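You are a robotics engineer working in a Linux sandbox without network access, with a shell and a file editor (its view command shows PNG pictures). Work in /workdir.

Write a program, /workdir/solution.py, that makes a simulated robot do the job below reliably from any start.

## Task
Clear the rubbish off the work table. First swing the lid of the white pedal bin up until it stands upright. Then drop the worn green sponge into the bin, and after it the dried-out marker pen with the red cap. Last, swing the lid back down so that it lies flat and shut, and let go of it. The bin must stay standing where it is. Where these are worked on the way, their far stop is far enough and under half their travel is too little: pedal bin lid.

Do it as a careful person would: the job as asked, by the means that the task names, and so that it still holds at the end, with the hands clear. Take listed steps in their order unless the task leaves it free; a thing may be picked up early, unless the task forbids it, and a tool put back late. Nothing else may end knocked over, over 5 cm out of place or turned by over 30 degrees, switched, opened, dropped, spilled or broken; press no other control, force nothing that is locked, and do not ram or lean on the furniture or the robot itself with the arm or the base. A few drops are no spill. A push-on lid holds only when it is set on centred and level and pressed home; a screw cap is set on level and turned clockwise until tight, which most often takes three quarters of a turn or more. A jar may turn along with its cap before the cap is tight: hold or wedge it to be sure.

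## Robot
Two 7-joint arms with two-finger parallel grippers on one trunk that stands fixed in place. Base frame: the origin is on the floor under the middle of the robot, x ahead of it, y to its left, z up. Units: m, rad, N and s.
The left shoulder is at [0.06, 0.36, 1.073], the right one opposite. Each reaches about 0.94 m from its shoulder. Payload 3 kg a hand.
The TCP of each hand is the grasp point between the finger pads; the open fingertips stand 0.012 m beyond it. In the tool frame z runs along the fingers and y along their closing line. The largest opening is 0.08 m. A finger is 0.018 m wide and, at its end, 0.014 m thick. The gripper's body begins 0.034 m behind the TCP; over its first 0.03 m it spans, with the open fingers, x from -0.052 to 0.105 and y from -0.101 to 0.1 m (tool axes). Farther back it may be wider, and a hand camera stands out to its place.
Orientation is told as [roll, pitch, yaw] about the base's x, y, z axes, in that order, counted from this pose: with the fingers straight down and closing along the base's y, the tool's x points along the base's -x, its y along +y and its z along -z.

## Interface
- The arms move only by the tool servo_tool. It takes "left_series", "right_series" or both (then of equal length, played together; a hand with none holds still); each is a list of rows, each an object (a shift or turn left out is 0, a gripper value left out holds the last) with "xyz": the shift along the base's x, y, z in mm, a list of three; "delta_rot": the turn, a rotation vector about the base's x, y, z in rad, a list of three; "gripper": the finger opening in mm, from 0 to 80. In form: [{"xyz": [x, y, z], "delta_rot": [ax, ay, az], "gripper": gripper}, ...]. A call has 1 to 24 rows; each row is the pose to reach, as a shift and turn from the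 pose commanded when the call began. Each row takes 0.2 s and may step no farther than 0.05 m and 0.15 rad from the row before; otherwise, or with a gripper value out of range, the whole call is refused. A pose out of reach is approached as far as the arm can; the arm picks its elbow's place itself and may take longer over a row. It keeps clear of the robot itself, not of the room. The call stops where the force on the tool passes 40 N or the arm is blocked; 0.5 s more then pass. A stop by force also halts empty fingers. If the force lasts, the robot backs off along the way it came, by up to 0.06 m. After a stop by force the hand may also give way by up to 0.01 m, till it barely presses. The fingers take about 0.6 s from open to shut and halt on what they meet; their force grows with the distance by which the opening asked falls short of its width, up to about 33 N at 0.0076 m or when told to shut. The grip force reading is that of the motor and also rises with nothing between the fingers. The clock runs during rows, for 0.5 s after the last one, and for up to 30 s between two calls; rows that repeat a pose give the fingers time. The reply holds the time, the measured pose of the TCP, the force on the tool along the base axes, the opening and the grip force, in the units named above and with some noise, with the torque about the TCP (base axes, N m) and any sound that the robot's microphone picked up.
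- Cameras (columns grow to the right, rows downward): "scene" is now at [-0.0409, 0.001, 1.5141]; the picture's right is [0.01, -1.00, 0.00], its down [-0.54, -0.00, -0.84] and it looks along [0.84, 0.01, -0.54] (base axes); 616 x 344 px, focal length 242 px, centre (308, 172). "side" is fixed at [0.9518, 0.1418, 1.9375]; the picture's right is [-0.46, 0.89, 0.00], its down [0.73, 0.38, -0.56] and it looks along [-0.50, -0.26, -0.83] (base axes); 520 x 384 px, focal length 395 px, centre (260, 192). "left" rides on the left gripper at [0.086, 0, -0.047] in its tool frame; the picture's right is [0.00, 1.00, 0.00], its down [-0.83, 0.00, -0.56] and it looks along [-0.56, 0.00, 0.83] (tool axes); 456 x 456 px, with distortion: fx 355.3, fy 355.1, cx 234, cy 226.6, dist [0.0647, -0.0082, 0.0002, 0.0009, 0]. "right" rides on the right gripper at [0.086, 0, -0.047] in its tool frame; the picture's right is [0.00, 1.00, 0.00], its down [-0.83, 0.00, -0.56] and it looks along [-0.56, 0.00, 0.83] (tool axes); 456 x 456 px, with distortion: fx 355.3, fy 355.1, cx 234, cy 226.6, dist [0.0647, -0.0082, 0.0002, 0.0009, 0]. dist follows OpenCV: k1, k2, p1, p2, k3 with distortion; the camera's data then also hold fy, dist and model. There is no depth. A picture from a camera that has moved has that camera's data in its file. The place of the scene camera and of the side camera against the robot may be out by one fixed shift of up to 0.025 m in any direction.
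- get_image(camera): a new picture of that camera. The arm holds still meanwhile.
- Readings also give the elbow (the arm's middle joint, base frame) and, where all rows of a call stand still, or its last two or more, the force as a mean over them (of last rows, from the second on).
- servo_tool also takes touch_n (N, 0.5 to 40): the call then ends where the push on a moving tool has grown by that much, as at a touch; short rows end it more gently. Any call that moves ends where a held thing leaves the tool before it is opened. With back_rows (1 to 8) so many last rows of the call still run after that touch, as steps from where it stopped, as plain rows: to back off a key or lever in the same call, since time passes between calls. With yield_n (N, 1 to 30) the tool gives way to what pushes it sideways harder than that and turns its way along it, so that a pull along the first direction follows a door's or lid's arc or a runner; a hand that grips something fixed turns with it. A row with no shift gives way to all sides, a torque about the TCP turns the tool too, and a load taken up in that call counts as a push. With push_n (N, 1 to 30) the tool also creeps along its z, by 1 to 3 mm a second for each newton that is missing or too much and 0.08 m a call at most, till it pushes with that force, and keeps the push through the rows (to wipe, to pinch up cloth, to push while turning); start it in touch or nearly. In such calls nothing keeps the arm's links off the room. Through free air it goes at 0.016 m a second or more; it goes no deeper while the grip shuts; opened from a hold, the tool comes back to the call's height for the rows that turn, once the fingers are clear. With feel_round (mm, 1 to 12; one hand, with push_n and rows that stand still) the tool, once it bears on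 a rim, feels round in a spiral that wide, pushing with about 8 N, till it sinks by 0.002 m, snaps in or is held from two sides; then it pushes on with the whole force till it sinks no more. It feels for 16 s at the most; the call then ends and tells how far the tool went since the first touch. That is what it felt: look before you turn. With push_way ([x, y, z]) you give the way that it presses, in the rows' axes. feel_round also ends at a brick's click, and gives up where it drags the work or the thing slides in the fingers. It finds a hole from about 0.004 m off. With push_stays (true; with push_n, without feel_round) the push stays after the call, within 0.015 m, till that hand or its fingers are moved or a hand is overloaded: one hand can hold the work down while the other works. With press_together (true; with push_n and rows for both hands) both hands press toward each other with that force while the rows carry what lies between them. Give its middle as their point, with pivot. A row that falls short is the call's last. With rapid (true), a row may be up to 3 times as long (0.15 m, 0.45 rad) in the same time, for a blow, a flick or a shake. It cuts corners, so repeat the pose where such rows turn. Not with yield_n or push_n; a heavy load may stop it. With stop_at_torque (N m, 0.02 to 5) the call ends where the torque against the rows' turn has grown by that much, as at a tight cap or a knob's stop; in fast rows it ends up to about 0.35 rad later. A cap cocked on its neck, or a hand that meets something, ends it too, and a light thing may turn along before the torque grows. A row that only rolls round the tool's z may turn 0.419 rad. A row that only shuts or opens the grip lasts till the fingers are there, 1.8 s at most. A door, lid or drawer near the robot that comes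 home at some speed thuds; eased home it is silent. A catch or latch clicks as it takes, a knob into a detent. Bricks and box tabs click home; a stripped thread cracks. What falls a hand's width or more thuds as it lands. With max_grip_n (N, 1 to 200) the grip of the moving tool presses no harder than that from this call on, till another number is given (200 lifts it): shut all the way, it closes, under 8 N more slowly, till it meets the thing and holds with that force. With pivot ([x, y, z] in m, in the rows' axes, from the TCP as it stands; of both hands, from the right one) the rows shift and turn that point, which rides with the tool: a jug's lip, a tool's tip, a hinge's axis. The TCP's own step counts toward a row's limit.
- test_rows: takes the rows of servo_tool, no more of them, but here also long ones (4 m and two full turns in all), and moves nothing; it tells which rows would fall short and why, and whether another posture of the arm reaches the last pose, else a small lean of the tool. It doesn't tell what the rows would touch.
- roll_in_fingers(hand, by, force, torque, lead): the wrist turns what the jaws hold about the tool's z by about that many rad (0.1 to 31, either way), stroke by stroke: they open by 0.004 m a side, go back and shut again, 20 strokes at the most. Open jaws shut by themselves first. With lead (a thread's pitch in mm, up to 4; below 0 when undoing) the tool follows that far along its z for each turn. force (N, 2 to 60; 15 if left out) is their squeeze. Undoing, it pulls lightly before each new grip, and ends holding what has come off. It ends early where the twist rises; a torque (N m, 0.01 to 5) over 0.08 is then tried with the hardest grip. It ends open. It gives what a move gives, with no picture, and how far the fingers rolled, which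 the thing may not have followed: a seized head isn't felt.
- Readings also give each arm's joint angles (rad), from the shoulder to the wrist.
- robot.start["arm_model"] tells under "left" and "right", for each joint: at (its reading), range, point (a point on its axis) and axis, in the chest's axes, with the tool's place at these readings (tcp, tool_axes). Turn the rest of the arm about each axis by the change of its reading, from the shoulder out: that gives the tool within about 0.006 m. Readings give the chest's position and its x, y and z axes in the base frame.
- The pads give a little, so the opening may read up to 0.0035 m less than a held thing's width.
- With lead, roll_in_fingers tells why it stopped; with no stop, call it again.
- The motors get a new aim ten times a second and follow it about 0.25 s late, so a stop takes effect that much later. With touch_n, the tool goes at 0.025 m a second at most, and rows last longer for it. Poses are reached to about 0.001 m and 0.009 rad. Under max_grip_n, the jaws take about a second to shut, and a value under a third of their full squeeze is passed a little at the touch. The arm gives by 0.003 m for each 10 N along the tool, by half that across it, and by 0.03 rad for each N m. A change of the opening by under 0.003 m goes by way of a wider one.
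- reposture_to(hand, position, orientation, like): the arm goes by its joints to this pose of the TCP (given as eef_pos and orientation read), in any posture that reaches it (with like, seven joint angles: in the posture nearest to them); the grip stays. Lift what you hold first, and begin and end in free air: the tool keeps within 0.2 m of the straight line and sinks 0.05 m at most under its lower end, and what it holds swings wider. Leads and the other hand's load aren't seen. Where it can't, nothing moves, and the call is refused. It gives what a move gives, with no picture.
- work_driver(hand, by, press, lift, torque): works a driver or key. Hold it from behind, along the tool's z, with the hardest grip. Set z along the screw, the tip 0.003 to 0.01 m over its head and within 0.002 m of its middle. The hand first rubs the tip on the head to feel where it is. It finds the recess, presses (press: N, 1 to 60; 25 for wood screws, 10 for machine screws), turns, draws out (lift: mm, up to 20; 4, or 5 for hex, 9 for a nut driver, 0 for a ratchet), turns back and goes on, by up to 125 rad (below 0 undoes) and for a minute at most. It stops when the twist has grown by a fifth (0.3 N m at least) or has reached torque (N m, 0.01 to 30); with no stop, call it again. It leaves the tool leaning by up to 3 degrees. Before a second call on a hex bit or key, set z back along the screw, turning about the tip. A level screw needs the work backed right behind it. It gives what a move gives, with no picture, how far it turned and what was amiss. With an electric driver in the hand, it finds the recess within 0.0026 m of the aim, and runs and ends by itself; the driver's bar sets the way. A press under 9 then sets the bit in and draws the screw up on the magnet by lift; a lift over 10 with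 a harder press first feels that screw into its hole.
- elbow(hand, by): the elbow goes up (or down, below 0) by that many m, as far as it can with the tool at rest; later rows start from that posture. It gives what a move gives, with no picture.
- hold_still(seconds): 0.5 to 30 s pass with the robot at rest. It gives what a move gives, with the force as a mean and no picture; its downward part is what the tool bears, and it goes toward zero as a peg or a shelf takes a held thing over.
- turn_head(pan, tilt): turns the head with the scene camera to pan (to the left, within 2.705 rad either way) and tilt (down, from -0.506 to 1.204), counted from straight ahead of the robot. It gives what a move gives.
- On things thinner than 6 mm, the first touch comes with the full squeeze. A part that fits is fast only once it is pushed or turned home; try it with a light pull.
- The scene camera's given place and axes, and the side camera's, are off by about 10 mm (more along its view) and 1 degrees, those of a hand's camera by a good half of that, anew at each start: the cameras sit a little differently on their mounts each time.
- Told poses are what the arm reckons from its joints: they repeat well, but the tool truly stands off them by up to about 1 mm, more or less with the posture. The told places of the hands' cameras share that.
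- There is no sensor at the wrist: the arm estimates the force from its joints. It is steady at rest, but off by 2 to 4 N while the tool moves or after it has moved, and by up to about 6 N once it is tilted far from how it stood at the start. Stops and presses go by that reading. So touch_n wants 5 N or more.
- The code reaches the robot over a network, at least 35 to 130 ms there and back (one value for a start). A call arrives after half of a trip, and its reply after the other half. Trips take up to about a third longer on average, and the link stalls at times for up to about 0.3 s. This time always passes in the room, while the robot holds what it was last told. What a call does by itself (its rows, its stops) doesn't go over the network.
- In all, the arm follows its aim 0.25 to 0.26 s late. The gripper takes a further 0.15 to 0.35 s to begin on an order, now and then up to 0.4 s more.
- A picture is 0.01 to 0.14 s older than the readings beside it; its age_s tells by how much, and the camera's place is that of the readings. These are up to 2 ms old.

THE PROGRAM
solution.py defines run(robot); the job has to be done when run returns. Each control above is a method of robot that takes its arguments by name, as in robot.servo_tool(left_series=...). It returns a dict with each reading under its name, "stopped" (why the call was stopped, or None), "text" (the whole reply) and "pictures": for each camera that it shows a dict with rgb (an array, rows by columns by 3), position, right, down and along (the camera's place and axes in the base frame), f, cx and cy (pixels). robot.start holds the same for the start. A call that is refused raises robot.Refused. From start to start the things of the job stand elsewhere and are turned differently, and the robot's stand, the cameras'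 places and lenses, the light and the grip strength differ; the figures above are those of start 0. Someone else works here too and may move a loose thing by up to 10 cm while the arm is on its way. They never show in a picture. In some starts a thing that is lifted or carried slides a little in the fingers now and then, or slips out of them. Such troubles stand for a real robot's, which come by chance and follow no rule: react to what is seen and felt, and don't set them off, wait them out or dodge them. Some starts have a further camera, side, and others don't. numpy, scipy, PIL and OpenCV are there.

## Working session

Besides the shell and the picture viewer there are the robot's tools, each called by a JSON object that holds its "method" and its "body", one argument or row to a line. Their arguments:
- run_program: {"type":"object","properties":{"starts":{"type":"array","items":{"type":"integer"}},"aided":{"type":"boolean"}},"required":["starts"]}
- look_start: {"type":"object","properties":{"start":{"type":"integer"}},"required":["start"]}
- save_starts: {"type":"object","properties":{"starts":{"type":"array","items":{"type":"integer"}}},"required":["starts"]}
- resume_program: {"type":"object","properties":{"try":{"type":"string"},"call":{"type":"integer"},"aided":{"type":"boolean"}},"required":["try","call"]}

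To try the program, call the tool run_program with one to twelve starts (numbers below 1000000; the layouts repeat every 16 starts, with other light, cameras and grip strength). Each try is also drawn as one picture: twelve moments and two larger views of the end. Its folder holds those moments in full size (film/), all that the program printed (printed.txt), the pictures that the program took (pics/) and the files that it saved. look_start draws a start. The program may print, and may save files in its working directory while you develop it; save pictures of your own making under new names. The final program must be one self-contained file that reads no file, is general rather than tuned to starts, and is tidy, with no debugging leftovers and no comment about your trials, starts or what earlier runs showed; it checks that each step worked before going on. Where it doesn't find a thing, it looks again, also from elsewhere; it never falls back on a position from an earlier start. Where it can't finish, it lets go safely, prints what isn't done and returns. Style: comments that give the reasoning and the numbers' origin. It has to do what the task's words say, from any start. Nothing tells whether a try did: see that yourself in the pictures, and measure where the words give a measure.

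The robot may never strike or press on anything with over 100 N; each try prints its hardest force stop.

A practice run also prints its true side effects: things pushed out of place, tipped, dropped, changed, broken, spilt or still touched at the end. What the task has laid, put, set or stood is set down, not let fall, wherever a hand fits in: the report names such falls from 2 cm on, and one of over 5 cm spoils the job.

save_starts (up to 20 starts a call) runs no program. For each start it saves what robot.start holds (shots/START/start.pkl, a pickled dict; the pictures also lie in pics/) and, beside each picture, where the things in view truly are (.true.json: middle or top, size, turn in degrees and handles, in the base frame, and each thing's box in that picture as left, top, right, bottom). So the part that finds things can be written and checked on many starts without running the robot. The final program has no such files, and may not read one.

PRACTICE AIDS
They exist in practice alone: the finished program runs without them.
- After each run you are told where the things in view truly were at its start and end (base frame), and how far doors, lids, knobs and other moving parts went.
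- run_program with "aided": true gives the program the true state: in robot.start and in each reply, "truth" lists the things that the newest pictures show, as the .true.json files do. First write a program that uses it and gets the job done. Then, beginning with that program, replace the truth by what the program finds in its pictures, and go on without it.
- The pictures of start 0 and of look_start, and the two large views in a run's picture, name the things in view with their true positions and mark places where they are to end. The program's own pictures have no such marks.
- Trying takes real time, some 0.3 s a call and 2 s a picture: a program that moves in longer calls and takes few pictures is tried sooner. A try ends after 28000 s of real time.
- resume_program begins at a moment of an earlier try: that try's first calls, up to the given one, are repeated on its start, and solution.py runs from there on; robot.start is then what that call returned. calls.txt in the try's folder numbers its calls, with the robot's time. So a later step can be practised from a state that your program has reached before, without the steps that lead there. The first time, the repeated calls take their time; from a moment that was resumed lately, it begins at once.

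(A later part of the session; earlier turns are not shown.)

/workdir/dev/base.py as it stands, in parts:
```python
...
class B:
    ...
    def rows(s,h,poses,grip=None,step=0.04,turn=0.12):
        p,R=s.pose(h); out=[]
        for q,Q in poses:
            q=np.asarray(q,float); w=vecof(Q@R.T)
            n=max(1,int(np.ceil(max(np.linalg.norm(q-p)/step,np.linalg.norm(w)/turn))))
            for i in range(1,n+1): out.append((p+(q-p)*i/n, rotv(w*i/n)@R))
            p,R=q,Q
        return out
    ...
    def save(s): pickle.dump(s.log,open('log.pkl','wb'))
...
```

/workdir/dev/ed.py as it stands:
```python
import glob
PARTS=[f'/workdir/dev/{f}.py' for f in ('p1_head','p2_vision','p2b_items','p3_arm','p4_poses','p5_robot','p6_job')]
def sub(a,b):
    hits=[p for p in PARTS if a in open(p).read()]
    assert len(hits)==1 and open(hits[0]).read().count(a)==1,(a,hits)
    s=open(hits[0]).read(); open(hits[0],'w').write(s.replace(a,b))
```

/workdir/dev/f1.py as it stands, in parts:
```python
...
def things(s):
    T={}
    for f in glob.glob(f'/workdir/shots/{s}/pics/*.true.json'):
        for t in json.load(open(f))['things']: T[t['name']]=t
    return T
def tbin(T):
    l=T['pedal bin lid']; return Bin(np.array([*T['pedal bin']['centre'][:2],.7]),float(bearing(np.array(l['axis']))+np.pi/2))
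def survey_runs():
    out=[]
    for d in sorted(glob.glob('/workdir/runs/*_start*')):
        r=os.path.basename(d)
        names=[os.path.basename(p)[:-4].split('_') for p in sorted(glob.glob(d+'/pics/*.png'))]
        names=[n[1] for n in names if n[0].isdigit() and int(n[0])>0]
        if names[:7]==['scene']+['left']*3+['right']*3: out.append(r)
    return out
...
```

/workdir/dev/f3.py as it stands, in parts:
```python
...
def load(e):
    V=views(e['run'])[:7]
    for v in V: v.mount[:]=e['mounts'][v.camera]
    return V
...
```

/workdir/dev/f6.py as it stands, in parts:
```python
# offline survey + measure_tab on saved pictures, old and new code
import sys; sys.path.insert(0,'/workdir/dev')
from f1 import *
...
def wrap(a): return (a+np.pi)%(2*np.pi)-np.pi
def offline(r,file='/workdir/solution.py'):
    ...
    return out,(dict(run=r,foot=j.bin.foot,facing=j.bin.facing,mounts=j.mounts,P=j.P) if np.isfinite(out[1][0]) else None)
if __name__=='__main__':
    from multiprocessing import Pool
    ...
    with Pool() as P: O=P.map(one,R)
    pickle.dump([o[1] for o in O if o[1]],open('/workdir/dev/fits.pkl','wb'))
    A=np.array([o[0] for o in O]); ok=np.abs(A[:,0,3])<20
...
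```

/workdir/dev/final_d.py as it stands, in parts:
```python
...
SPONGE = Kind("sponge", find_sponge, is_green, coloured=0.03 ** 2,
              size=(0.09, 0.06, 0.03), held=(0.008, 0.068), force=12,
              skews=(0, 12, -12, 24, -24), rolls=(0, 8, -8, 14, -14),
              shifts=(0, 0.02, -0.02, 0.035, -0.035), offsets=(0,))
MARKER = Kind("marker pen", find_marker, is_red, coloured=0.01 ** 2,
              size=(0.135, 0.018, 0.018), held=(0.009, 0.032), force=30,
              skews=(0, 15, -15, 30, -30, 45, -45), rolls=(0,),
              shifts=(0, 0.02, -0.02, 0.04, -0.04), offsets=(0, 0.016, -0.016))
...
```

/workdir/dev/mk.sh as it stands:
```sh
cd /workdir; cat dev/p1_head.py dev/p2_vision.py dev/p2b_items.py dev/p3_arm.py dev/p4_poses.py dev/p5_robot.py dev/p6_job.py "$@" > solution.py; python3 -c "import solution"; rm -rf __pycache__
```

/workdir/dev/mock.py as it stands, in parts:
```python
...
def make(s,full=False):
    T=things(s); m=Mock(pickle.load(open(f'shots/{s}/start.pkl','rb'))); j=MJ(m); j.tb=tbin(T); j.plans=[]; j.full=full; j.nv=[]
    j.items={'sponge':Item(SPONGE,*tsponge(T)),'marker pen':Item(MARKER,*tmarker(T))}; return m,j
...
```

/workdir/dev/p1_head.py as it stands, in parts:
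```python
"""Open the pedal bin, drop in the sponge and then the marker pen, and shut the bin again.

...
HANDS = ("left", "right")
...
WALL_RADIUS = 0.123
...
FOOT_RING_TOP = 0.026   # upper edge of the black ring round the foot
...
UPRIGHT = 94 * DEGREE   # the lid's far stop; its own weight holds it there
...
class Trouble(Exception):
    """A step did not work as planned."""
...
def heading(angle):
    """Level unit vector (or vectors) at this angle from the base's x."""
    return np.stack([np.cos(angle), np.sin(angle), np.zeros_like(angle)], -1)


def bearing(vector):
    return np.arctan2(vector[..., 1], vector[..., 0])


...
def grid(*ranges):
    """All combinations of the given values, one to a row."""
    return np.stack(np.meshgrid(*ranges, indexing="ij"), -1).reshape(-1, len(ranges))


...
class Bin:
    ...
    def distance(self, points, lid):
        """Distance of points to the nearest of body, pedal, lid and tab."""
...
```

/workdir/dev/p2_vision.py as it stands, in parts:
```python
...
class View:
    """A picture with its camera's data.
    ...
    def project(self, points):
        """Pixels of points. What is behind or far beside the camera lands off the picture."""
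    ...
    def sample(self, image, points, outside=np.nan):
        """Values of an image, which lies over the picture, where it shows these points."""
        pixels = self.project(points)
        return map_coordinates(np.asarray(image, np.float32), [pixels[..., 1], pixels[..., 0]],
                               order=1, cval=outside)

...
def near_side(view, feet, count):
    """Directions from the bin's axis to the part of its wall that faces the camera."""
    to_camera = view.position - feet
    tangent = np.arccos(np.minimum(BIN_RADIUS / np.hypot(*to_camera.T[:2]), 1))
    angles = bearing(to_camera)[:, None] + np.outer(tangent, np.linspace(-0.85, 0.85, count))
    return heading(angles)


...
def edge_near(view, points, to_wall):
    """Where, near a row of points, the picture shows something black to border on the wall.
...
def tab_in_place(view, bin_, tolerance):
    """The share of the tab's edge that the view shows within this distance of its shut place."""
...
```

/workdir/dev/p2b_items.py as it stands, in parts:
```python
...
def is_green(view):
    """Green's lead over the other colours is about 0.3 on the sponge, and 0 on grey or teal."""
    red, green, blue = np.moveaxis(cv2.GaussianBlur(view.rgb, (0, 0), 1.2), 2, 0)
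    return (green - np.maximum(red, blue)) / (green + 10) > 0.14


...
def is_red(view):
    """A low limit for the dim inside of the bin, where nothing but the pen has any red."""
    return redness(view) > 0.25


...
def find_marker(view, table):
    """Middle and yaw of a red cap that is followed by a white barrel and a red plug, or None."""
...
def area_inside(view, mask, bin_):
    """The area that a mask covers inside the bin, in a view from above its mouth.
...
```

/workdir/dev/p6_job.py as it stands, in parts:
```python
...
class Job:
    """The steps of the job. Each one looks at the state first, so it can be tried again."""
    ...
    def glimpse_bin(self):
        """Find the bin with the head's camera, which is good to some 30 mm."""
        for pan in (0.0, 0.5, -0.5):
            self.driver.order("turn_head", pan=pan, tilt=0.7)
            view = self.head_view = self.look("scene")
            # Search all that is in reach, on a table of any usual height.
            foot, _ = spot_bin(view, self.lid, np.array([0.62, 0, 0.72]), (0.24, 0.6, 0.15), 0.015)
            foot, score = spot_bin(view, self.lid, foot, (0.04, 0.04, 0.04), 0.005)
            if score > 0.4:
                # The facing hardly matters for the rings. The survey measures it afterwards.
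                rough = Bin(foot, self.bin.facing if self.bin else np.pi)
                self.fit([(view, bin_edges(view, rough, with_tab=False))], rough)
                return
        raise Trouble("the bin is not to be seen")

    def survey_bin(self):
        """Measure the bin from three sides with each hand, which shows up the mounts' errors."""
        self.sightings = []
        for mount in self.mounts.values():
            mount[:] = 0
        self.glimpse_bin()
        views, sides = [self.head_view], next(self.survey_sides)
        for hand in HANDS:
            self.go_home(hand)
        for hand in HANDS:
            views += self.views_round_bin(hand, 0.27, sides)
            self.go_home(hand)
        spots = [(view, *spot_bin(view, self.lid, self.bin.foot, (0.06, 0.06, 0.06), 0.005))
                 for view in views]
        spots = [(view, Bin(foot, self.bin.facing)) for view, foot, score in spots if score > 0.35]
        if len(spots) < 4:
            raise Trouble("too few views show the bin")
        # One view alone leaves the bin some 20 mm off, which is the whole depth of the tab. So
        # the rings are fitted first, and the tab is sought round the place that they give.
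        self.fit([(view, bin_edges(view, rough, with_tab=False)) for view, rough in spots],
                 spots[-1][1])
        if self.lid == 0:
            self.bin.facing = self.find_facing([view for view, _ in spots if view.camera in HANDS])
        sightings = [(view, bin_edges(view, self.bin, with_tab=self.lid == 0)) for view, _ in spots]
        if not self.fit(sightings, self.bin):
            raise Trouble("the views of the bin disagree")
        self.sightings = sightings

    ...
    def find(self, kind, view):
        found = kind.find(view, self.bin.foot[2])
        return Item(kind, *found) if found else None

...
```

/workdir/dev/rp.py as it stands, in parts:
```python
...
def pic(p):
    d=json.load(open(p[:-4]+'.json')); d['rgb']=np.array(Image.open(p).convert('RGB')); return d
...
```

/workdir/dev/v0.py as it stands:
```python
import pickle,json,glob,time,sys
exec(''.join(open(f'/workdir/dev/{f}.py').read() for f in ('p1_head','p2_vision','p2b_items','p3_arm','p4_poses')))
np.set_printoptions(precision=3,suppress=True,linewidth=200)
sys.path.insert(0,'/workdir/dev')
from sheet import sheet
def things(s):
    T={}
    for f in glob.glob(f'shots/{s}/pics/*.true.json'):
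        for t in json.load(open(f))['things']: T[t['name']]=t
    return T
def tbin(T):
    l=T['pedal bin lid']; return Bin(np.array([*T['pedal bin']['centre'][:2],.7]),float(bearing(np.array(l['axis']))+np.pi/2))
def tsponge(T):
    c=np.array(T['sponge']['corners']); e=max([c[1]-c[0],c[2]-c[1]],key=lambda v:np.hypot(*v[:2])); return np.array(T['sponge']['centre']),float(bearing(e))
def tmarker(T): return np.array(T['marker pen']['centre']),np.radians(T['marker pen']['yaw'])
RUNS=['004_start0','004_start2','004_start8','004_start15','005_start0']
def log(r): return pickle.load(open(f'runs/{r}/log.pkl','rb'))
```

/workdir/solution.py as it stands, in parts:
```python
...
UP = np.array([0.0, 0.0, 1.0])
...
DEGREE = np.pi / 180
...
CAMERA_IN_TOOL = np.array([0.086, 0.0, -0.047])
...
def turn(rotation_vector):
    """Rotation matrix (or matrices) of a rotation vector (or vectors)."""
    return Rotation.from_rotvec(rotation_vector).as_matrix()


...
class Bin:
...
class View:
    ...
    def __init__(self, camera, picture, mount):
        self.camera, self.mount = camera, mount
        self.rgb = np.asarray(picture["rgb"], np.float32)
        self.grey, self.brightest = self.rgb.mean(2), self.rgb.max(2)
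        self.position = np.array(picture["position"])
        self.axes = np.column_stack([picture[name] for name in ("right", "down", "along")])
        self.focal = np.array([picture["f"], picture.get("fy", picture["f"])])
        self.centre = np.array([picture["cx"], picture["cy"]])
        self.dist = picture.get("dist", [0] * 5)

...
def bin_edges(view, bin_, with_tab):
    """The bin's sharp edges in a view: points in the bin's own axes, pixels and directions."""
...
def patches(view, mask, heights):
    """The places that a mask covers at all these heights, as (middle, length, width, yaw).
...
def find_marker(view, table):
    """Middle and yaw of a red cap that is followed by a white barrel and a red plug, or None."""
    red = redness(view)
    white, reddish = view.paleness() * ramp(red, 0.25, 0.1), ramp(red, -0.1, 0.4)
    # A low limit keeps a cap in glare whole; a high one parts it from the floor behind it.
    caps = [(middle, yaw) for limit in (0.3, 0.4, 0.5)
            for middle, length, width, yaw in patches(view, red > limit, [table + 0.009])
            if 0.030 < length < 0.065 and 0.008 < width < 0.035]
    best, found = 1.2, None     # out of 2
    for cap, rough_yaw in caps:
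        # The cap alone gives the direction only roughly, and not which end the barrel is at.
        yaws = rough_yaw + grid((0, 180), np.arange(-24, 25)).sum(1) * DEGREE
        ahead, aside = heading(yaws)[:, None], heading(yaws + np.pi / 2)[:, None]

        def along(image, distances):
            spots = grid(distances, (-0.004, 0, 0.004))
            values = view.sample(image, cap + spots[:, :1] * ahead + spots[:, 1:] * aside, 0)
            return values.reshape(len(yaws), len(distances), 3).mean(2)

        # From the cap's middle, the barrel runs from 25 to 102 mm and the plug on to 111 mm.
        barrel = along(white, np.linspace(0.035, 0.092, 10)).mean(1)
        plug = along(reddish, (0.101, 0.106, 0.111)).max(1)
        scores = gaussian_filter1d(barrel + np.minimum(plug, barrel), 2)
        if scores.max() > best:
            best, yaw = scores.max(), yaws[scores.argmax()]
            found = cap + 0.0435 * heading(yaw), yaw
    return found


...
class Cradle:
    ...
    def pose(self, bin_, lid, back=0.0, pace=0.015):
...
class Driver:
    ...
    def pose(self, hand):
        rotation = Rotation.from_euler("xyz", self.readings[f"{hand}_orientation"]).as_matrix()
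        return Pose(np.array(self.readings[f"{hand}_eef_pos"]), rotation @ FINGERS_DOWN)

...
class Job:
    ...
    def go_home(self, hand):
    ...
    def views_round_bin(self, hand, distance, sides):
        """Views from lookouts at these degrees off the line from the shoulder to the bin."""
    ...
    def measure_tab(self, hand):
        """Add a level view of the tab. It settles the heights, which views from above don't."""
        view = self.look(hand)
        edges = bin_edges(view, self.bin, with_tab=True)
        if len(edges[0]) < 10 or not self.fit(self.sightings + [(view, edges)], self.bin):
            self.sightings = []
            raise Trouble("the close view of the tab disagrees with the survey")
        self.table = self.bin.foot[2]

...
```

```bash
cd /workdir && python3 - <<'EOF'
import sys; sys.path.insert(0,'/workdir/dev')
from ed import *
sub('''        edges = bin_edges(view, self.bin, with_tab=True)
''','''        # The survey's height can be out by as much as the 10 mm within which edges are sought.
        guesses = [Bin(self.bin.foot + rise * UP, self.bin.facing) for rise in (0, -0.014, 0.014)]
        edges = max((bin_edges(view, guess, with_tab=True) for guess in guesses),
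                    key=lambda found: len(found[0]))
''')
EOF
sh dev/mk.sh; awk 'length>100' solution.py
cat > dev/f8.py <<'EOF'
# offline survey with extra mount errors (as large again as the data sheet's)
import sys; sys.path.insert(0,'/workdir/dev')
import f6
from f6 import *
_pic=f6.pic
def one(a):
    r,seed,k=a
    rng=np.random.default_rng(seed)
    M={c:np.r_[rng.normal(0,.010/3**.5,3),rng.normal(0,DEGREE/3**.5,3)]*(1 if c=='scene' else .6)*k for c in ('scene','left','right')}
    def pic2(p):
        d=_pic(p); m=M[os.path.basename(p)[4:-4]]
        A=np.column_stack([d[n] for n in ('right','down','along')])
        d['position']=np.array(d['position'])+A@m[:3]; A=A@turn(m[3:])
        d['right'],d['down'],d['along']=A.T; return d
    f6.pic=pic2
    tb=tbin(things(int(r.split('start')[1])%16))
    try:
        j=offline(r); return [*(j.b1.foot-tb.foot)*1000,np.degrees(wrap(j.b1.facing-tb.facing)),*(j.bin.foot-tb.foot)*1000,np.degrees(wrap(j.bin.facing-tb.facing))]
    except Exception as e: print(a,repr(e),flush=True); return [np.nan]*8
if __name__=='__main__':
    from multiprocessing import Pool
    R=[r for r in survey_runs() if int(r[:3])>=8]
    for k in map(float,sys.argv[1:]):
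        with Pool() as P: B=np.array(P.map(one,[(r,i,k) for i,r in enumerate(R)]))
        print(k,'mean',np.nanmean(B,0).round(1),'\n    sd',np.nanstd(B,0).round(1),'\n   max',np.nanmax(np.abs(B),0).round(1),flush=True)
EOF
time OMP_NUM_THREADS=1 OPENBLAS_NUM_THREADS=1 python3 dev/f8.py 0 1 2
```

```text
0.0 mean [ 0.  -0.  -0.9  0.7 -0.   0.   0.3  0.5] 
    sd [0.4 0.5 3.8 0.6 0.4 0.5 1.  0.4] 
   max [1.2 1.4 9.8 1.7 1.2 1.4 2.6 1.9]
1.0 mean [ 0.   0.  -0.9  0.6  0.   0.   0.3  0.5] 
    sd [0.4 0.5 4.6 0.8 0.4 0.5 1.2 0.6] 
   max [ 1.2  1.3 13.2  2.8  1.3  1.3  3.2  2.1]
('034_start74', 57, 2.0) Trouble('too few views show the bin')
2.0 mean [ 0.   0.  -1.   0.6  0.1  0.   0.4  0.5] 
    sd [0.5 0.5 6.4 0.9 0.5 0.5 1.9 0.7] 
   max [ 1.2  1.3 15.8  3.4  1.3  1.3  4.1  3.3]
real	3m55.329s
user	6m58.634s
sys	0m3.354s
```

```bash
cd /workdir && OMP_NUM_THREADS=1 OPENBLAS_NUM_THREADS=1 python3 - <<'EOF'
import sys; sys.path.insert(0,'/workdir/dev')
from f1 import *
D=pickle.load(open('/workdir/dev/spots.pkl','rb'))
E=np.array([d['b']-tbin(things(int(d['run'].split('start')[1])%16)).foot for d in D])*1000
print('glimpse err mean',E.mean(0).round(),'sd',E.std(0).round(),'min',E.min(0).round(),'max',E.max(0).round())
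S=np.array([[f-d['b'] for f,s in d['spots'][1:]] for d in D])*1000
print('spot - glimpse min',S.min((0,1)).round(),'max',S.max((0,1)).round(), 'on the border',(np.abs(S)>59).any(2).sum(),'of',S.shape[0]*6)
EOF
cat > dev/f9.py <<'EOF'
import sys; sys.path.insert(0,'/workdir/dev')
from f6 import *
def one(r):
    j=offline(r); b=j.bin; G=j.G; out=dict(run=r,mouth=[],stand=[],flat=[],peek=[],P=j.P,foot=b.foot,facing=b.facing,mounts=j.mounts)
    for p in j.P[8:]:
        c=os.path.basename(p)[4:-4]
        if c not in j.mounts: continue
        v=View(c,pic(p),j.mounts[c])
        if c=='scene':
            mouth = v.sample(v.grey, b.mouth + 0.07 * heading(np.arange(0, 360, 15) * DEGREE))
            outward = near_side(v, b.foot[None], 9)[0]
            wall = v.sample(v.grey, b.foot + WALL_RADIUS * outward + 0.25 * UP)
            out['mouth'].append(np.median(mouth)/np.median(wall))
            ring = b.foot + WALL_RADIUS * near_side(v, b.foot[None], 40)[0] + FOOT_RING_TOP * UP
            before,_,seen=edge_near(j.head_view,ring,UP); now,_,ss=edge_near(v,ring,UP)
            out['stand'].append(np.sum(seen&ss&(np.linalg.norm(now-before,axis=1)<1))/seen.sum())
        else:
            d=np.hypot(*(v.position-b.foot)[:2]); h=v.position[2]-b.mouth[2]
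            if d<.06 and abs(h-.15)<.01: out['peek'].append((area_inside(v,is_green(v),b)*1e6,area_inside(v,is_red(v),b)*1e6))
            elif 0<h<.12 and d<.3 and abs(v.axes[2,0])>.6: out['flat'].append(tab_in_place(v,b,.006))
    return out
if __name__=='__main__':
    from multiprocessing import Pool
    R=[r for r in survey_runs() if int(r[:3])>=19]
    with Pool() as P: O=P.map(one,R)
    pickle.dump(O,open('/workdir/dev/fits.pkl','wb'))
    for o in O: print(o['run'],'mouth',np.round(o['mouth'],2),'stand %.2f'%min(o['stand'],default=9),'flat',np.round(o['flat'],2),'peek',np.round(o['peek']).astype(int).tolist())
EOF
time OMP_NUM_THREADS=1 OPENBLAS_NUM_THREADS=1 python3 dev/f9.py
```

```text
glimpse err mean [ -1.   1. -13.] sd [15. 12. 11.] min [-32. -30. -40.] max [32. 28.  6.]
spot - glimpse min [-40. -40. -35.] max [50. 50. 40.] on the border 0 of 420
019_start16 mouth [0.23 0.21 0.22 0.22 0.22 1.75] stand 1.00 flat [1.] peek [[3433, 0], [3590, 0], [3551, 568]]
019_start23 mouth [0.2 0.2 0.2 0.2 1.7] stand 1.00 flat [1.] peek [[3515, 0], [3379, 610]]
019_start26 mouth [0.18 0.19 0.19 0.19 1.74] stand 0.97 flat [1.] peek [[9021, 0], [4269, 602]]
019_start28 mouth [0.23 0.23 0.22 0.23 1.92] stand 1.00 flat [1.] peek [[3480, 0], [3430, 711]]
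022_start32 mouth [0.22 0.21 0.2  0.21 1.81] stand 1.00 flat [0.93] peek [[3545, 0], [3595, 469]]
022_start33 mouth [0.16 0.16 0.17 0.17 1.73] stand 1.00 flat [1.] peek [[3521, 0], [2452, 608]]
022_start34 mouth [0.27 0.27 0.27 0.27 1.97] stand 1.00 flat [1.] peek [[1798, 0], [2059, 483]]
022_start35 mouth [0.23 0.23 0.22 0.22 1.82] stand 1.00 flat [1.] peek [[3638, 0], [3684, 447]]
022_start36 mouth [0.19 0.19 0.19 0.2  1.65] stand 1.00 flat [1.] peek [[3596, 0], [2636, 530]]
022_start37 mouth [0.21 0.22 0.22 0.21 1.79] stand 1.00 flat [1.] peek [[3508, 0], [3546, 771]]
022_start38 mouth [0.28 0.29 0.28 0.28 1.74] stand 1.00 flat [1.] peek [[3577, 0], [3658, 493]]
022_start39 mouth [0.19 0.2  0.19 0.19 0.19 1.7 ] stand 1.00 flat [1.] peek [[3521, 0], [3583, 850]]
022_start40 mouth [0.22 0.22 0.22 0.22 0.23 1.7 ] stand 1.00 flat [1.] peek [[3524, 0], [3482, 0], [3450, 556]]
022_start41 mouth [0.2  0.2  0.2  0.2  1.86] stand 1.00 flat [1.] peek [[5146, 0], [3181, 776]]
022_start42 mouth [0.25 0.25 0.24 0.25 1.76] stand 1.00 flat [0.67] peek [[2398, 0], [2403, 565]]
022_start43 mouth [0.22 0.21 0.21 0.23 1.94] stand 1.00 flat [1.] peek [[3514, 0], [3515, 667]]
023_start39 mouth [0.2  0.2  0.19 0.19 1.71] stand 1.00 flat [1.] peek [[3569, 0], [2681, 623]]
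031_start44 mouth [0.24 0.25 0.25 0.26 2.01] stand 1.00 flat [1.] peek [[3486, 0], [2613, 564]]
031_start45 mouth [0.15 0.15 0.15 0.15 0.15 1.33] stand 1.00 flat [1.] peek [[3450, 0], [3469, 609]]
031_start46 mouth [0.18 0.18 0.18 0.18 1.56] stand 1.00 flat [1.] peek [[3515, 0], [3527, 569]]
031_start47 mouth [0.22 0.21 0.2  0.21 1.65] stand 1.00 flat [1.] peek [[3415, 0], [2521, 541]]
031_start50 mouth [0.21 0.21 0.22 0.21 1.65] stand 1.00 flat [1.] peek [[5902, 0], [2839, 601]]
031_start52 mouth [0.2 0.2 0.2 0.2 1.7] stand 1.00 flat [1.] peek [[3670, 0], [2802, 503]]
031_start53 mouth [0.17 0.17 0.17 0.17 1.98] stand 1.00 flat [1.] peek [[3515, 0], [3522, 537]]
031_start56 mouth [0.22 0.22 0.22 0.21 1.64] stand 1.00 flat [0.8] peek [[3645, 0], [3498, 527]]
032_start10 mouth [0.25 0.24 0.24 0.25 1.82] stand 1.00 flat [1.] peek [[3207, 0], [2004, 572]]
032_start13 mouth [0.16 0.15 0.16 0.15 1.54] stand 1.00 flat [0.87] peek [[3509, 0], [3479, 537]]
032_start2 mouth [0.18 0.19 0.18 0.18 0.19 1.84] stand 0.97 flat [1.] peek [[3488, 0], [3529, 564]]
033_start10 mouth [0.26 0.25 0.25 0.26 1.84] stand 1.00 flat [1.] peek [[3572, 0], [2531, 393]]
033_start13 mouth [0.15 0.15 0.15 0.15 1.57] stand 1.00 flat [0.87] peek [[3497, 0], [2827, 675]]
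033_start2 mouth [0.18 0.18 0.18 0.18 1.86] stand 1.00 flat [1.] peek [[1892, 0], [2870, 512]]
034_start64 mouth [0.2  0.2  0.2  0.2  1.61] stand 1.00 flat [1.] peek [[3541, 0], [3464, 1427]]
034_start65 mouth [0.19 0.19 0.18 0.19 1.79] stand 0.97 flat [1.] peek [[4707, 0], [3531, 576]]
034_start66 mouth [0.16 0.17 0.17 0.18 1.76] stand 1.00 flat [1.] peek [[3589, 0], [2420, 571]]
034_start67 mouth [0.16 0.17 0.18 0.17 1.73] stand 1.00 flat [1.] peek [[3536, 0], [3671, 442]]
034_start68 mouth [0.2  0.2  0.2  0.19 1.63] stand 1.00 flat [1.] peek [[3578, 0], [2716, 537]]
034_start69 mouth [0.23 0.23 0.23 0.22 1.83] stand 0.90 flat [0.73] peek [[4907, 0], [4472, 506]]
034_start70 mouth [0.2  0.2  0.21 0.2  1.96] stand 0.95 flat [1.] peek [[5028, 0], [4252, 727]]
034_start71 mouth [0.19 0.2  0.19 0.18 1.59] stand 1.00 flat [1.] peek [[3591, 0], [3481, 459]]
034_start72 mouth [0.18 0.18 0.18 0.18 0.19 0.18 0.18] stand 1.00 flat [] peek [[10238, 0]]
034_start73 mouth [0.18 0.18 0.17 0.18 2.06] stand 1.00 flat [1.] peek [[3600, 0], [2646, 498]]
034_start74 mouth [0.21 0.22 0.21 0.21 2.05] stand 0.97 flat [1.] peek [[2258, 0], [3539, 1267]]
034_start75 mouth [0.22 0.21 0.21 0.21 2.07] stand 1.00 flat [1.] peek [[3451, 0], [3589, 862]]
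035_start72 mouth [0.18 0.18 0.18 0.18 1.54] stand 1.00 flat [1.] peek [[3617, 0], [3522, 514]]
035_start76 mouth [0.26 0.26 0.26 0.26 0.26 1.68] stand 1.00 flat [1.] peek [[3469, 0], [3587, 0], [2962, 545]]
035_start77 mouth [0.14 0.14 0.14 0.14 1.44] stand 1.00 flat [1.] peek [[3532, 0], [2470, 628]]
035_start78 mouth [0.18 0.19 0.19 0.18 1.56] stand 1.00 flat [1.] peek [[3507, 0], [2312, 631]]
035_start79 mouth [1.62 1.61 1.63 1.64 1.61 1.6  1.58 1.61 1.6 ] stand 1.00 flat [0.6  0.6  0.33 0.53] peek []
035_start88 mouth [0.15 0.16 0.15 0.16 1.52] stand 1.00 flat [1.] peek [[4365, 0], [3513, 515]]
real	1m16.714s
user	2m10.641s
sys	0m1.195s
```

```bash
cd /workdir && python3 - <<'EOF'
import sys; sys.path.insert(0,'/workdir/dev')
from ed import *
sub('''self.bin.foot, (0.06, 0.06, 0.06), 0.005))''','''self.bin.foot, (0.07, 0.07, 0.07), 0.005))''')
sub('''which is good to some 30 mm.''','''which is good to some 40 mm.''')
EOF
sh dev/mk.sh
cat > dev/f10.py <<'EOF'
import sys; sys.path.insert(0,'/workdir/dev')
from f6 import *
O=pickle.load(open('/workdir/dev/fits.pkl','rb'))
def tsponge(T):
    c=np.array(T['sponge']['corners']); e=max([c[1]-c[0],c[2]-c[1]],key=lambda v:np.hypot(*v[:2])); return np.array(T['sponge']['centre']),float(bearing(e))
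def tmarker(T): return np.array(T['marker pen']['centre']),np.radians(T['marker pen']['yaw'])
def one(o):
    T=things(int(o['run'].split('start')[1])%16); b=Bin(o['foot'],o['facing']); rows=[]
    peeks=0
    for i,p in enumerate(o['P']):
        c=os.path.basename(p)[4:-4]
        if c not in HANDS: continue
        v=View(c,pic(p),o['mounts'][c])
        if np.hypot(*(v.position-b.foot)[:2])<.06: peeks+=1; continue
        if v.axes[2,2]>-.5 or v.position[2]<.86: continue
        for kind,(c0,y0),gone in ((SPONGE,tsponge(T),peeks>0),(MARKER,tmarker(T),peeks>1)):
            pts=c0+grid((-.5,0,.5),(-.5,.5),[0])*kind.size@turn(y0*UP).T
            px=v.project(pts); inpic=(px>4).all() and (px<452).all() and not ((px[:,1]>350)&(np.abs(px[:,0]-234)>130)).any()
            ray=pts[None]+np.linspace(0,1,60)[:,None,None]*(v.position-pts)[None]
            free=b.distance(ray,0. if i<8 else UPRIGHT).min()>.004
            f=kind.find(v,b.foot[2])
            rows.append((o['run'],os.path.basename(p),kind.name,bool(inpic and free and not gone),None if f is None else (np.hypot(*(f[0]-c0)[:2]),np.degrees(wrap(2*(f[1]-y0))/2),f[0][:2]),np.linalg.norm(v.position-c0),gone))
    return rows
if __name__=='__main__':
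    from multiprocessing import Pool
    with Pool() as P: R=sum(P.map(one,[o for o in O if not o['run'].startswith(('032','033'))]),[])
    for name in ('sponge','marker pen'):
        r=[x for x in R if x[2]==name]; vis=[x for x in r if x[3]]
        ok=[x for x in vis if x[4] and x[4][0]<.02]
        print(name,'pictures',len(r),'in view',len(vis),'found in place',len(ok),'err max %.4f yaw max %.1f'%(max(x[4][0] for x in ok),max(abs(x[4][1]) for x in ok)))
        print(' missed:',[(x[0],x[1],round(x[5],2)) for x in vis if not x[4]])
        print(' elsewhere:'); [print('   ',x[0],x[1],'%.3f'%x[4][0],x[4][2].round(3),'gone' if x[6] else '') for x in r if x[4] and x[4][0]>=.025]
EOF
time OMP_NUM_THREADS=1 OPENBLAS_NUM_THREADS=1 python3 dev/f10.py
```

```text
sponge pictures 493 in view 140 found in place 140 err max 0.0109 yaw max 3.7
 missed: []
 elsewhere:
    019_start23 034_right.png 0.039 [ 0.547 -0.331] 
    019_start26 021_left.png 0.040 [ 0.618 -0.211] 
    019_start28 036_right.png 0.034 [ 0.613 -0.233] 
    022_start35 021_left.png 0.039 [ 0.55  -0.398] 
    022_start36 034_right.png 0.033 [ 0.701 -0.331] 
    022_start37 020_left.png 0.037 [ 0.556 -0.378] 
    022_start42 021_left.png 0.033 [ 0.626 -0.212] 
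    031_start47 025_left.png 0.036 [ 0.595 -0.432] 
    031_start47 040_right.png 0.026 [ 0.578 -0.439] 
    034_start67 020_left.png 0.035 [ 0.554 -0.398] 
    034_start68 034_right.png 0.044 [ 0.701 -0.32 ] 
    034_start69 025_left.png 0.027 [ 0.589 -0.366] 
    034_start69 039_right.png 0.030 [ 0.576 -0.366] 
    034_start74 045_right.png 0.037 [ 0.622 -0.213] 
    034_start75 035_right.png 0.033 [ 0.628 -0.216] 
    035_start76 034_right.png 0.033 [ 0.614 -0.234] 
    035_start78 024_left.png 0.038 [ 0.475 -0.385] 
    035_start79 020_left.png 0.027 [ 0.556 -0.476] 
marker pen pictures 493 in view 202 found in place 196 err max 0.0118 yaw max 2.7
 missed: [('022_start39', '117_left.png', np.float64(0.18)), ('031_start45', '115_left.png', np.float64(0.18))]
 elsewhere:
    019_start16 132_left.png 0.155 [0.715 0.089] gone
    019_start16 137_left.png 0.155 [0.716 0.09 ] gone
    022_start34 075_right.png 1.296 [ 0.892 -0.914] 
    022_start39 122_left.png 0.056 [0.51  0.161] 
    022_start39 126_left.png 0.060 [0.506 0.16 ] 
    022_start40 137_left.png 0.113 [0.727 0.195] gone
    022_start40 142_left.png 0.118 [0.735 0.195] gone
    022_start40 146_left.png 0.118 [0.735 0.195] gone
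    022_start43 039_right.png 0.090 [0.436 0.198] 
    031_start45 122_left.png 0.083 [0.483 0.186] 
    031_start45 126_left.png 0.079 [0.486 0.184] 
real	0m52.446s
user	1m20.214s
sys	0m15.654s
```

```bash
cd /workdir && cat > dev/f11.py <<'EOF'
import sys; sys.path.insert(0,'/workdir/dev')
from f10 import *
ims=[]
for r,n in (('022_start34','075_right.png'),('022_start43','039_right.png')):
    o=[o for o in O if o['run']==r][0]; c=n[4:-4]; v=View(c,pic(f'/workdir/runs/{r}/pics/{n}'),o['mounts'][c])
    f=find_marker(v,o['foot'][2]); im=v.rgb.astype(np.uint8).copy()
    for d in (-.0675,0,.0675):
        p=v.project(f[0]+d*heading(f[1])); cv2.circle(im,(int(p[0]),int(p[1])),5,(0,0,255) if d<0 else (0,255,0),1)
    ims.append(cv2.resize(im,None,fx=1.5,fy=1.5))
Image.fromarray(np.hstack(ims)).save('/tmp/fp.png')
EOF
python3 dev/f11.py
```

```text
(no output)
```

View /tmp/fp.png

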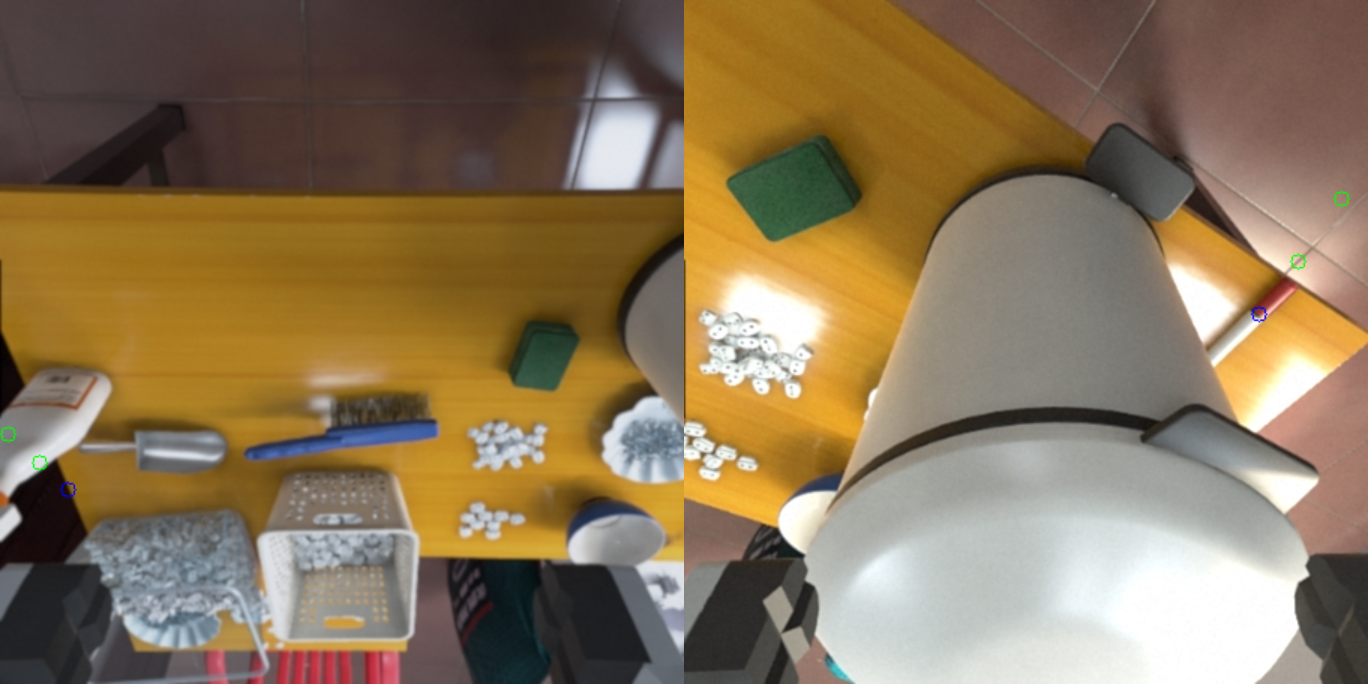

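```bash
cd /workdir && cat > dev/f12.py <<'EOF'
import sys; sys.path.insert(0,'/workdir/dev')
from f10 import *
def one(o):
    out=[]
    for p in o['P']:
        c=os.path.basename(p)[4:-4]
        if c not in HANDS: continue
        v=View(c,pic(p),o['mounts'][c])
        if np.hypot(*(v.position-o['foot'])[:2])<.06 or v.axes[2,2]>-.5: continue
        f=find_marker(v,o['foot'][2])
        if f:
            cap=f[0]-(.0435+np.linspace(-.012,.012,7))[:,None]*heading(f[1])
            out.append((np.median(v.sample(v.rgb[...,0],cap)),o['run'],os.path.basename(p)))
    return out
if __name__=='__main__':
    from multiprocessing import Pool
    with Pool() as P: R=sorted(sum(P.map(one,O),[]))
    print(len(R)); [print(x) for x in R[:6]]; print(np.percentile([x[0] for x in R],[5,50,95]))
EOF
OMP_NUM_THREADS=1 OPENBLAS_NUM_THREADS=1 python3 dev/f12.py
```

```text
360
(np.float32(23.190094), '032_start2', '073_right.png')
(np.float32(24.3453), '022_start34', '075_right.png')
(np.float32(81.55229), '019_start26', '021_left.png')
(np.float32(99.878105), '034_start65', '046_right.png')
(np.float32(101.3522), '034_start71', '040_right.png')
(np.float32(106.94238), '034_start66', '046_right.png')
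[nan nan nan]
```

```bash
cd /workdir && sed -i 's/np.median(v.sample/np.nanmedian(v.sample/' dev/f12.py && OMP_NUM_THREADS=1 OPENBLAS_NUM_THREADS=1 python3 dev/f12.py && python3 - <<'EOF'
import sys; sys.path.insert(0,'/workdir/dev')
from ed import *
sub('''    # A low limit keeps a cap in glare whole; a high one parts it from the floor behind it.
    caps = [(middle, yaw) for limit in (0.3, 0.4, 0.5)
            for middle, length, width, yaw in patches(view, red > limit, [table + 0.009])
''','''    lit = view.brightest > 40   # the cap has 80 or more in shade, dark red furniture about 25
    # A low limit keeps a cap in glare whole; a high one parts it from the floor behind it.
    caps = [(middle, yaw) for limit in (0.3, 0.4, 0.5)
            for middle, length, width, yaw in patches(view, lit & (red > limit), [table + 0.009])
''')
EOF
sh dev/mk.sh; awk 'length>100' solution.py; OMP_NUM_THREADS=1 OPENBLAS_NUM_THREADS=1 python3 dev/f10.py | sed -n '/^marker/,$p'; OMP_NUM_THREADS=1 OPENBLAS_NUM_THREADS=1 python3 dev/mock.py
```

```text
360
(np.float32(23.190094), '032_start2', '073_right.png')
(np.float32(24.3453), '022_start34', '075_right.png')
(np.float32(81.55229), '019_start26', '021_left.png')
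(np.float32(99.878105), '034_start65', '046_right.png')
(np.float32(101.3522), '034_start71', '040_right.png')
(np.float32(106.134895), '031_start47', '040_right.png')
[114.3757 170.6664 235.0034]
marker pen pictures 493 in view 202 found in place 196 err max 0.0118 yaw max 2.7
 missed: [('022_start39', '117_left.png', np.float64(0.18)), ('031_start45', '115_left.png', np.float64(0.18))]
 elsewhere:
    019_start16 132_left.png 0.155 [0.715 0.089] gone
    019_start16 137_left.png 0.155 [0.716 0.09 ] gone
    022_start39 122_left.png 0.056 [0.51  0.161] 
    022_start39 126_left.png 0.060 [0.506 0.16 ] 
    022_start40 137_left.png 0.113 [0.727 0.195] gone
    022_start40 142_left.png 0.118 [0.735 0.195] gone
    022_start40 146_left.png 0.118 [0.735 0.195] gone
    022_start43 039_right.png 0.090 [0.436 0.198] 
    031_start45 122_left.png 0.083 [0.483 0.186] 
    031_start45 126_left.png 0.079 [0.486 0.184] 
 0 sw:l1.0 re:r0.4 ca:r0.7/1.16 re:l0.6 ca:l0.5/1.17 sw:l1.0 | flips 1 q3 2.6 t152 cpu7 
 1 sw:r1.0 re:r0.5 ca:r0.7/1.16 re:l0.4 ca:l0.4/1.16 sw:l1.0 | flips 0 q3 1.3 t151 cpu7 
 2 sw:r1.0 re:r1.6 ca:r2.4/1.39 re:l0.4 ca:l0.5/1.16 sw:l1.0 | flips 1 q3 2.6 t163 cpu9 
 3 sw:l1.0 re:r0.4 ca:r0.6/1.16 re:l0.4 ca:l0.5/1.16 sw:r1.0 | flips 1 q3 2.6 t158 cpu7 
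 4 sw:l1.0 re:r0.7 ca:r0.8/1.16 re:l0.5 ca:l0.5/1.16 sw:l1.4 | flips 0 q3 2.2 t158 cpu10 
 5 sw:l1.0 re:r0.4 ca:r0.6/1.16 re:l1.7 ca:l0.5/1.17 sw:r0.9 | flips 1 q3 2.6 t149 cpu7 
 6 sw:r1.0 re:r1.5 ca:r1.9/1.21 re:l0.4 ca:l1.0/1.22 sw:r1.0 | flips 0 q3 1.3 t158 cpu12 
 7 sw:r1.5 re:r0.4 ca:r0.6/1.16 re:l0.5 ca:l0.5/1.16 sw:r1.5 | flips 0 q3 1.7 t158 cpu9 
 8 sw:l1.0 re:r0.6 ca:r2.1/1.41 re:l1.0 ca:l1.5/1.17 sw:l1.1 | flips 0 q3 0.9 t159 cpu12 
 9 sw:l1.0 re:r0.4 ca:r0.7/1.16 re:l0.6 ca:l1.0/1.16 sw:r1.0 | flips 0 q3 1.3 t151 cpu6 
10 sw:r1.1 re:r3.7 ca:r1.8/1.22 re:l1.2 ca:l0.9/1.16 sw:r1.1 | flips 0 q3 1.2 t153 cpu8 
11 sw:r1.0 re:r0.5 ca:r0.7/1.16 re:l1.4 ca:l0.9/1.16 sw:r1.0 | flips 0 q3 1.3 t156 cpu7 
12 sw:r1.1 re:r0.4 ca:r0.6/1.16 re:l0.5 ca:l0.5/1.16 sw:l1.2 | flips 0 q3 1.4 t157 cpu7 
13 sw:l1.0 re:r0.6 ca:r0.9/1.16 re:l0.9 ca:l0.6/1.16 sw:l1.0 | flips 0 q3 2.2 t153 cpu9 
14 sw:l1.1 re:r0.7 ca:r0.9/1.16 re:l0.6 ca:l0.6/1.17 sw:l0.9 | flips 0 q3 1.4 t154 cpu5 
15 sw:r0.7 re:r0.4 ca:r0.7/1.16 re:l0.4 ca:l2.5/1.42 sw:r0.8 | flips 0 q3 0.9 t154 cpu10 
```

```bash
cd /workdir && cp solution.py dev/final_e.py && cat > dev/w10.py <<'EOF'
import sys; sys.path.insert(0,'dev')
from mock import *
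def one(s):
    out=[]
    for sides in ((-55,0,55),(-70,-25,30),(-40,15,65)):
        m,j=make(s); j.bin=j.tb; j.sightings=[1]; n=[]; best=[]
        j.look=lambda h:j.driver.pose(h)
        try:
            for h in HANDS: j.go_home(h)
            for h in HANDS:
                P=list(j.views_round_bin(h,.27,sides)); n.append(len(P)); j.go_home(h)
                best+=[np.cos(bearing(p.point+p.axes@CAMERA_IN_TOOL-j.bin.foot)-j.bin.facing) for p in P]
        except Trouble as e: n.append(str(e))
        out.append('%s front %d %s'%(n,sum(b>.7 for b in best),' '.join(j.plans)))
    return '%2d '%s+' | '.join(out)
if __name__=='__main__':
    from multiprocessing import Pool
    with Pool() as P:
        for o in P.imap(one,range(16)): print(o,flush=True)
EOF
OMP_NUM_THREADS=1 OPENBLAS_NUM_THREADS=1 python3 dev/w10.py
```

```text
 0 [3, 3] front 4  | [3, 3] front 2  | [3, 3] front 4 
 1 [3, 3] front 4  | [3, 3] front 2  | [3, 3] front 4 
 2 [3, 3] front 4  | [3, 3] front 2  | [3, 3] front 4 
 3 [3, 3] front 4  | [3, 3] front 2  | [3, 3] front 4 
 4 [3, 3] front 4  | [3, 3] front 2  | [3, 3] front 4 
 5 [3, 3] front 4  | [3, 3] front 2  | [3, 3] front 4 
 6 [3, 3] front 4  | [3, 3] front 2  | [3, 3] front 4 
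 7 [3, 3] front 4  | [3, 3] front 2  | [3, 3] front 4 
 8 [3, 3] front 2  | [3, 3] front 2  | [3, 3] front 2 
 9 [3, 3] front 4  | [3, 3] front 2  | [3, 3] front 4 
10 [3, 3] front 4  | [3, 3] front 2  | [3, 3] front 4 
11 [3, 3] front 4  | [3, 3] front 2  | [3, 3] front 4 
12 [3, 3] front 4  | [3, 3] front 2  | [3, 3] front 4 
13 [3, 3] front 4  | [3, 3] front 2  | [3, 3] front 4 
14 [3, 3] front 4  | [3, 3] front 2  | [3, 3] front 4 
15 [3, 3] front 1  | [3, 3] front 2  | [3, 3] front 1 
```

```bash
cd /workdir && cat > dev/stress2.py <<'EOF'

_ff=Job.find_facing; _n=[0]
def _find_facing(s,views):
    f=_ff(s,views); _n[0]+=1; print('  facing',np.degrees(f),s.bin.foot)
    if _n[0]==1: return f+(-70 if np.sin(f)<-.5 else 70 if np.sin(f)>.5 else 50)*DEGREE
    if _n[0]==2: raise Trouble('harness rejects this survey')
    return f
Job.find_facing=_find_facing
EOF
sh dev/mk.sh dev/dbg.py dev/stress2.py
```

```text
(no output)
```

{"method": "run_program", "body": {
  "starts": [79,88,2]
}}

```text
start 79: the program ran to its end; ended at 388 s after 228 calls; force stops 0; side effects: none; picture: runs/036_start79/film.png
truly, at the start (base frame, m): pedal bin lid middle [0.571, -0.114, 1.063], turned to -0.0 degrees (shut 0.0, open 94.0); sponge middle [0.581, -0.465, 0.716]; pedal bin middle [0.571, -0.113, 0.872], turned -5.0 degrees; marker pen middle [0.584, 0.22, 0.709], turned -21.0 degrees
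truly, at the end (base frame, m): pedal bin lid middle [0.571, -0.114, 1.063], turned to -0.0 degrees (shut 0.0, open 94.0); sponge middle [0.569, -0.122, 0.74]; pedal bin middle [0.571, -0.113, 0.872], turned -5.0 degrees; marker pen middle [0.548, -0.067, 0.734], turned 24.0 degrees
truly, parts that move: pedal bin lid turns from 0 (shut) to 94 (open) degrees: -0 at the start, -0 to 94 on the way, -0 at the end; pedal turns from 0 (shut) to 6 (open) degrees: -0 at the start, -0 to -0 on the way, -0 at the end; kitchen scale tare button slides from 0 (shut) to 2 (open) mm: -0 at the start, -0 to -0 on the way, -0 at the end
  facing 268.0 [ 0.5716 -0.1117  0.7028]
  [41] fit_bin [ 0.5718 -0.1119  0.7034] 198.5 0.86
  [41] best_route 2.12 top 1.34
  [45] fit_bin [ 0.5718 -0.1119  0.706 ] 199.8 0.84
  [53] lead_tab ('left', 1, 0, (35, -48))
Trying to open the lid: the lid did not follow.
  facing 268.0 [ 0.5721 -0.1123  0.706 ]
Trying to open the lid: harness rejects this survey.
  facing 268.0 [ 0.5715 -0.1125  0.706 ]
  [129] fit_bin [ 0.5716 -0.1124  0.7059] 266.3 0.96
  [144] find sponge r [ 0.582 -0.467] 27
  [148] find sponge r [ 0.5821 -0.4603] 25
  [152] find sponge r [ 0.5819 -0.4603] 25
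   [164 t=259] servo_tool ['heard: thud'] 
  [174] find marker l [0.588 0.222] 159
  [174] best_route 2.75 top 1.32
  [178] find marker l [0.5876 0.2193] 161
  [181] still_lies False
  [186] find marker l [0.5588 0.2808] 165
  [190] find marker l [0.559  0.2813] 165
   [203 t=334] servo_tool ['heard: thud, thud'] 
  [211] area_inside 0.0005
Done: the sponge and the marker pen are in the bin, and its lid is shut.

start 88: the program ran to its end; ended at 348 s after 213 calls; force stops 0; side effects: none; picture: runs/036_start88/film.png
truly, at the start (base frame, m): pedal bin lid middle [0.577, -0.107, 1.063], turned to -0.0 degrees (shut 0.0, open 94.0); sponge middle [0.662, -0.557, 0.716]; pedal bin middle [0.577, -0.108, 0.872], turned -174.0 degrees; marker pen middle [0.658, 0.106, 0.709], turned 28.0 degrees
truly, at the end (base frame, m): pedal bin lid middle [0.577, -0.107, 1.063], turned to -0.0 degrees (shut 0.0, open 94.0); sponge middle [0.568, -0.099, 0.74]; pedal bin middle [0.577, -0.108, 0.872], turned -174.0 degrees; marker pen middle [0.598, -0.071, 0.732], turned -54.0 degrees
truly, parts that move: pedal bin lid turns from 0 (shut) to 94 (open) degrees: -0 at the start, -0 to 94 on the way, -0 at the end; pedal turns from 0 (shut) to 6 (open) degrees: -0 at the start, -0 to -0 on the way, -0 at the end; kitchen scale tare button slides from 0 (shut) to 2 (open) mm: -0 at the start, -0 to -0 on the way, -0 at the end
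  facing 98.0 [ 0.5776 -0.1084  0.6988]
  [41] fit_bin [ 0.5778 -0.1086  0.6996] 167.8 0.86
  [45] fit_bin [ 0.5779 -0.1086  0.7018] 173.3 0.85
Trying to open the lid: the lid did not follow.
  facing 96.00000000000001 [ 0.5775 -0.1081  0.7018]
Trying to open the lid: harness rejects this survey.
  facing 100.0 [ 0.5774 -0.1082  0.7018]
  [123] best_route 3.21 top 1.34
  [127] fit_bin [ 0.5773 -0.1082  0.7018] 96.9 0.96
  [143] find sponge r [ 0.6604 -0.5578] 27
  [147] find sponge r [ 0.664 -0.556] 27
  [154] best_route 2.12 top 1.43
   [159 t=249] servo_tool ['heard: thud'] 
  [168] find marker l [0.6547 0.1113] 208
  [172] find marker l [0.6612 0.1083] 208
  [176] find marker l [0.6612 0.1083] 208
   [189 t=303] servo_tool ['heard: thud'] 
  [196] area_inside 0.0005
  [197] best_route 2.70 top 1.35
Done: the sponge and the marker pen are in the bin, and its lid is shut.

start 2: the program ran to its end; ended at 342 s after 213 calls; force stops 0; side effects: none; picture: runs/036_start2/film.png
truly, at the start (base frame, m): pedal bin lid middle [0.599, 0.05, 1.063], turned to -0.0 degrees (shut 0.0, open 94.0); sponge middle [0.678, -0.162, 0.716]; pedal bin middle [0.6, 0.05, 0.872], turned -90.0 degrees; marker pen middle [0.615, 0.352, 0.709], turned -15.0 degrees
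truly, at the end (base frame, m): pedal bin lid middle [0.599, 0.05, 1.063], turned to -0.0 degrees (shut 0.0, open 94.0); sponge middle [0.617, 0.039, 0.74]; pedal bin middle [0.6, 0.05, 0.872], turned -90.0 degrees; marker pen middle [0.579, 0.006, 0.756], turned 9.0 degrees
truly, parts that move: pedal bin lid turns from 0 (shut) to 94 (open) degrees: -0 at the start, -0 to 94 on the way, -0 at the end; pedal turns from 0 (shut) to 6 (open) degrees: -0 at the start, -0 to -0 on the way, -0 at the end; kitchen scale tare button slides from 0 (shut) to 2 (open) mm: -0 at the start, -0 to -0 on the way, -0 at the end
  facing 184.0 [0.5997 0.0496 0.6952]
  [46] fit_bin [0.6    0.0495 0.6986] 236.0 0.91
Trying to open the lid: the lid did not follow.
  facing 178.0 [0.5998 0.0497 0.6986]
Trying to open the lid: harness rejects this survey.
  facing 184.0 [0.5998 0.0501 0.6986]
  [129] fit_bin [0.5999 0.0499 0.6987] 181.2 0.99
  [145] find sponge r [ 0.6728 -0.1626] 173
  [149] find sponge r [ 0.6776 -0.1623] 173
  [156] best_route 2.39 top 1.38
   [161 t=243] servo_tool ['heard: thud'] 
  [171] find marker l [0.6175 0.352 ] 165
  [175] find marker l [0.6197 0.3496] 166
   [188 t=290] servo_tool ['heard: thud, thud'] 
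  [195] area_inside 0.0006
Done: the sponge and the marker pen are in the bin, and its lid is shut.
```

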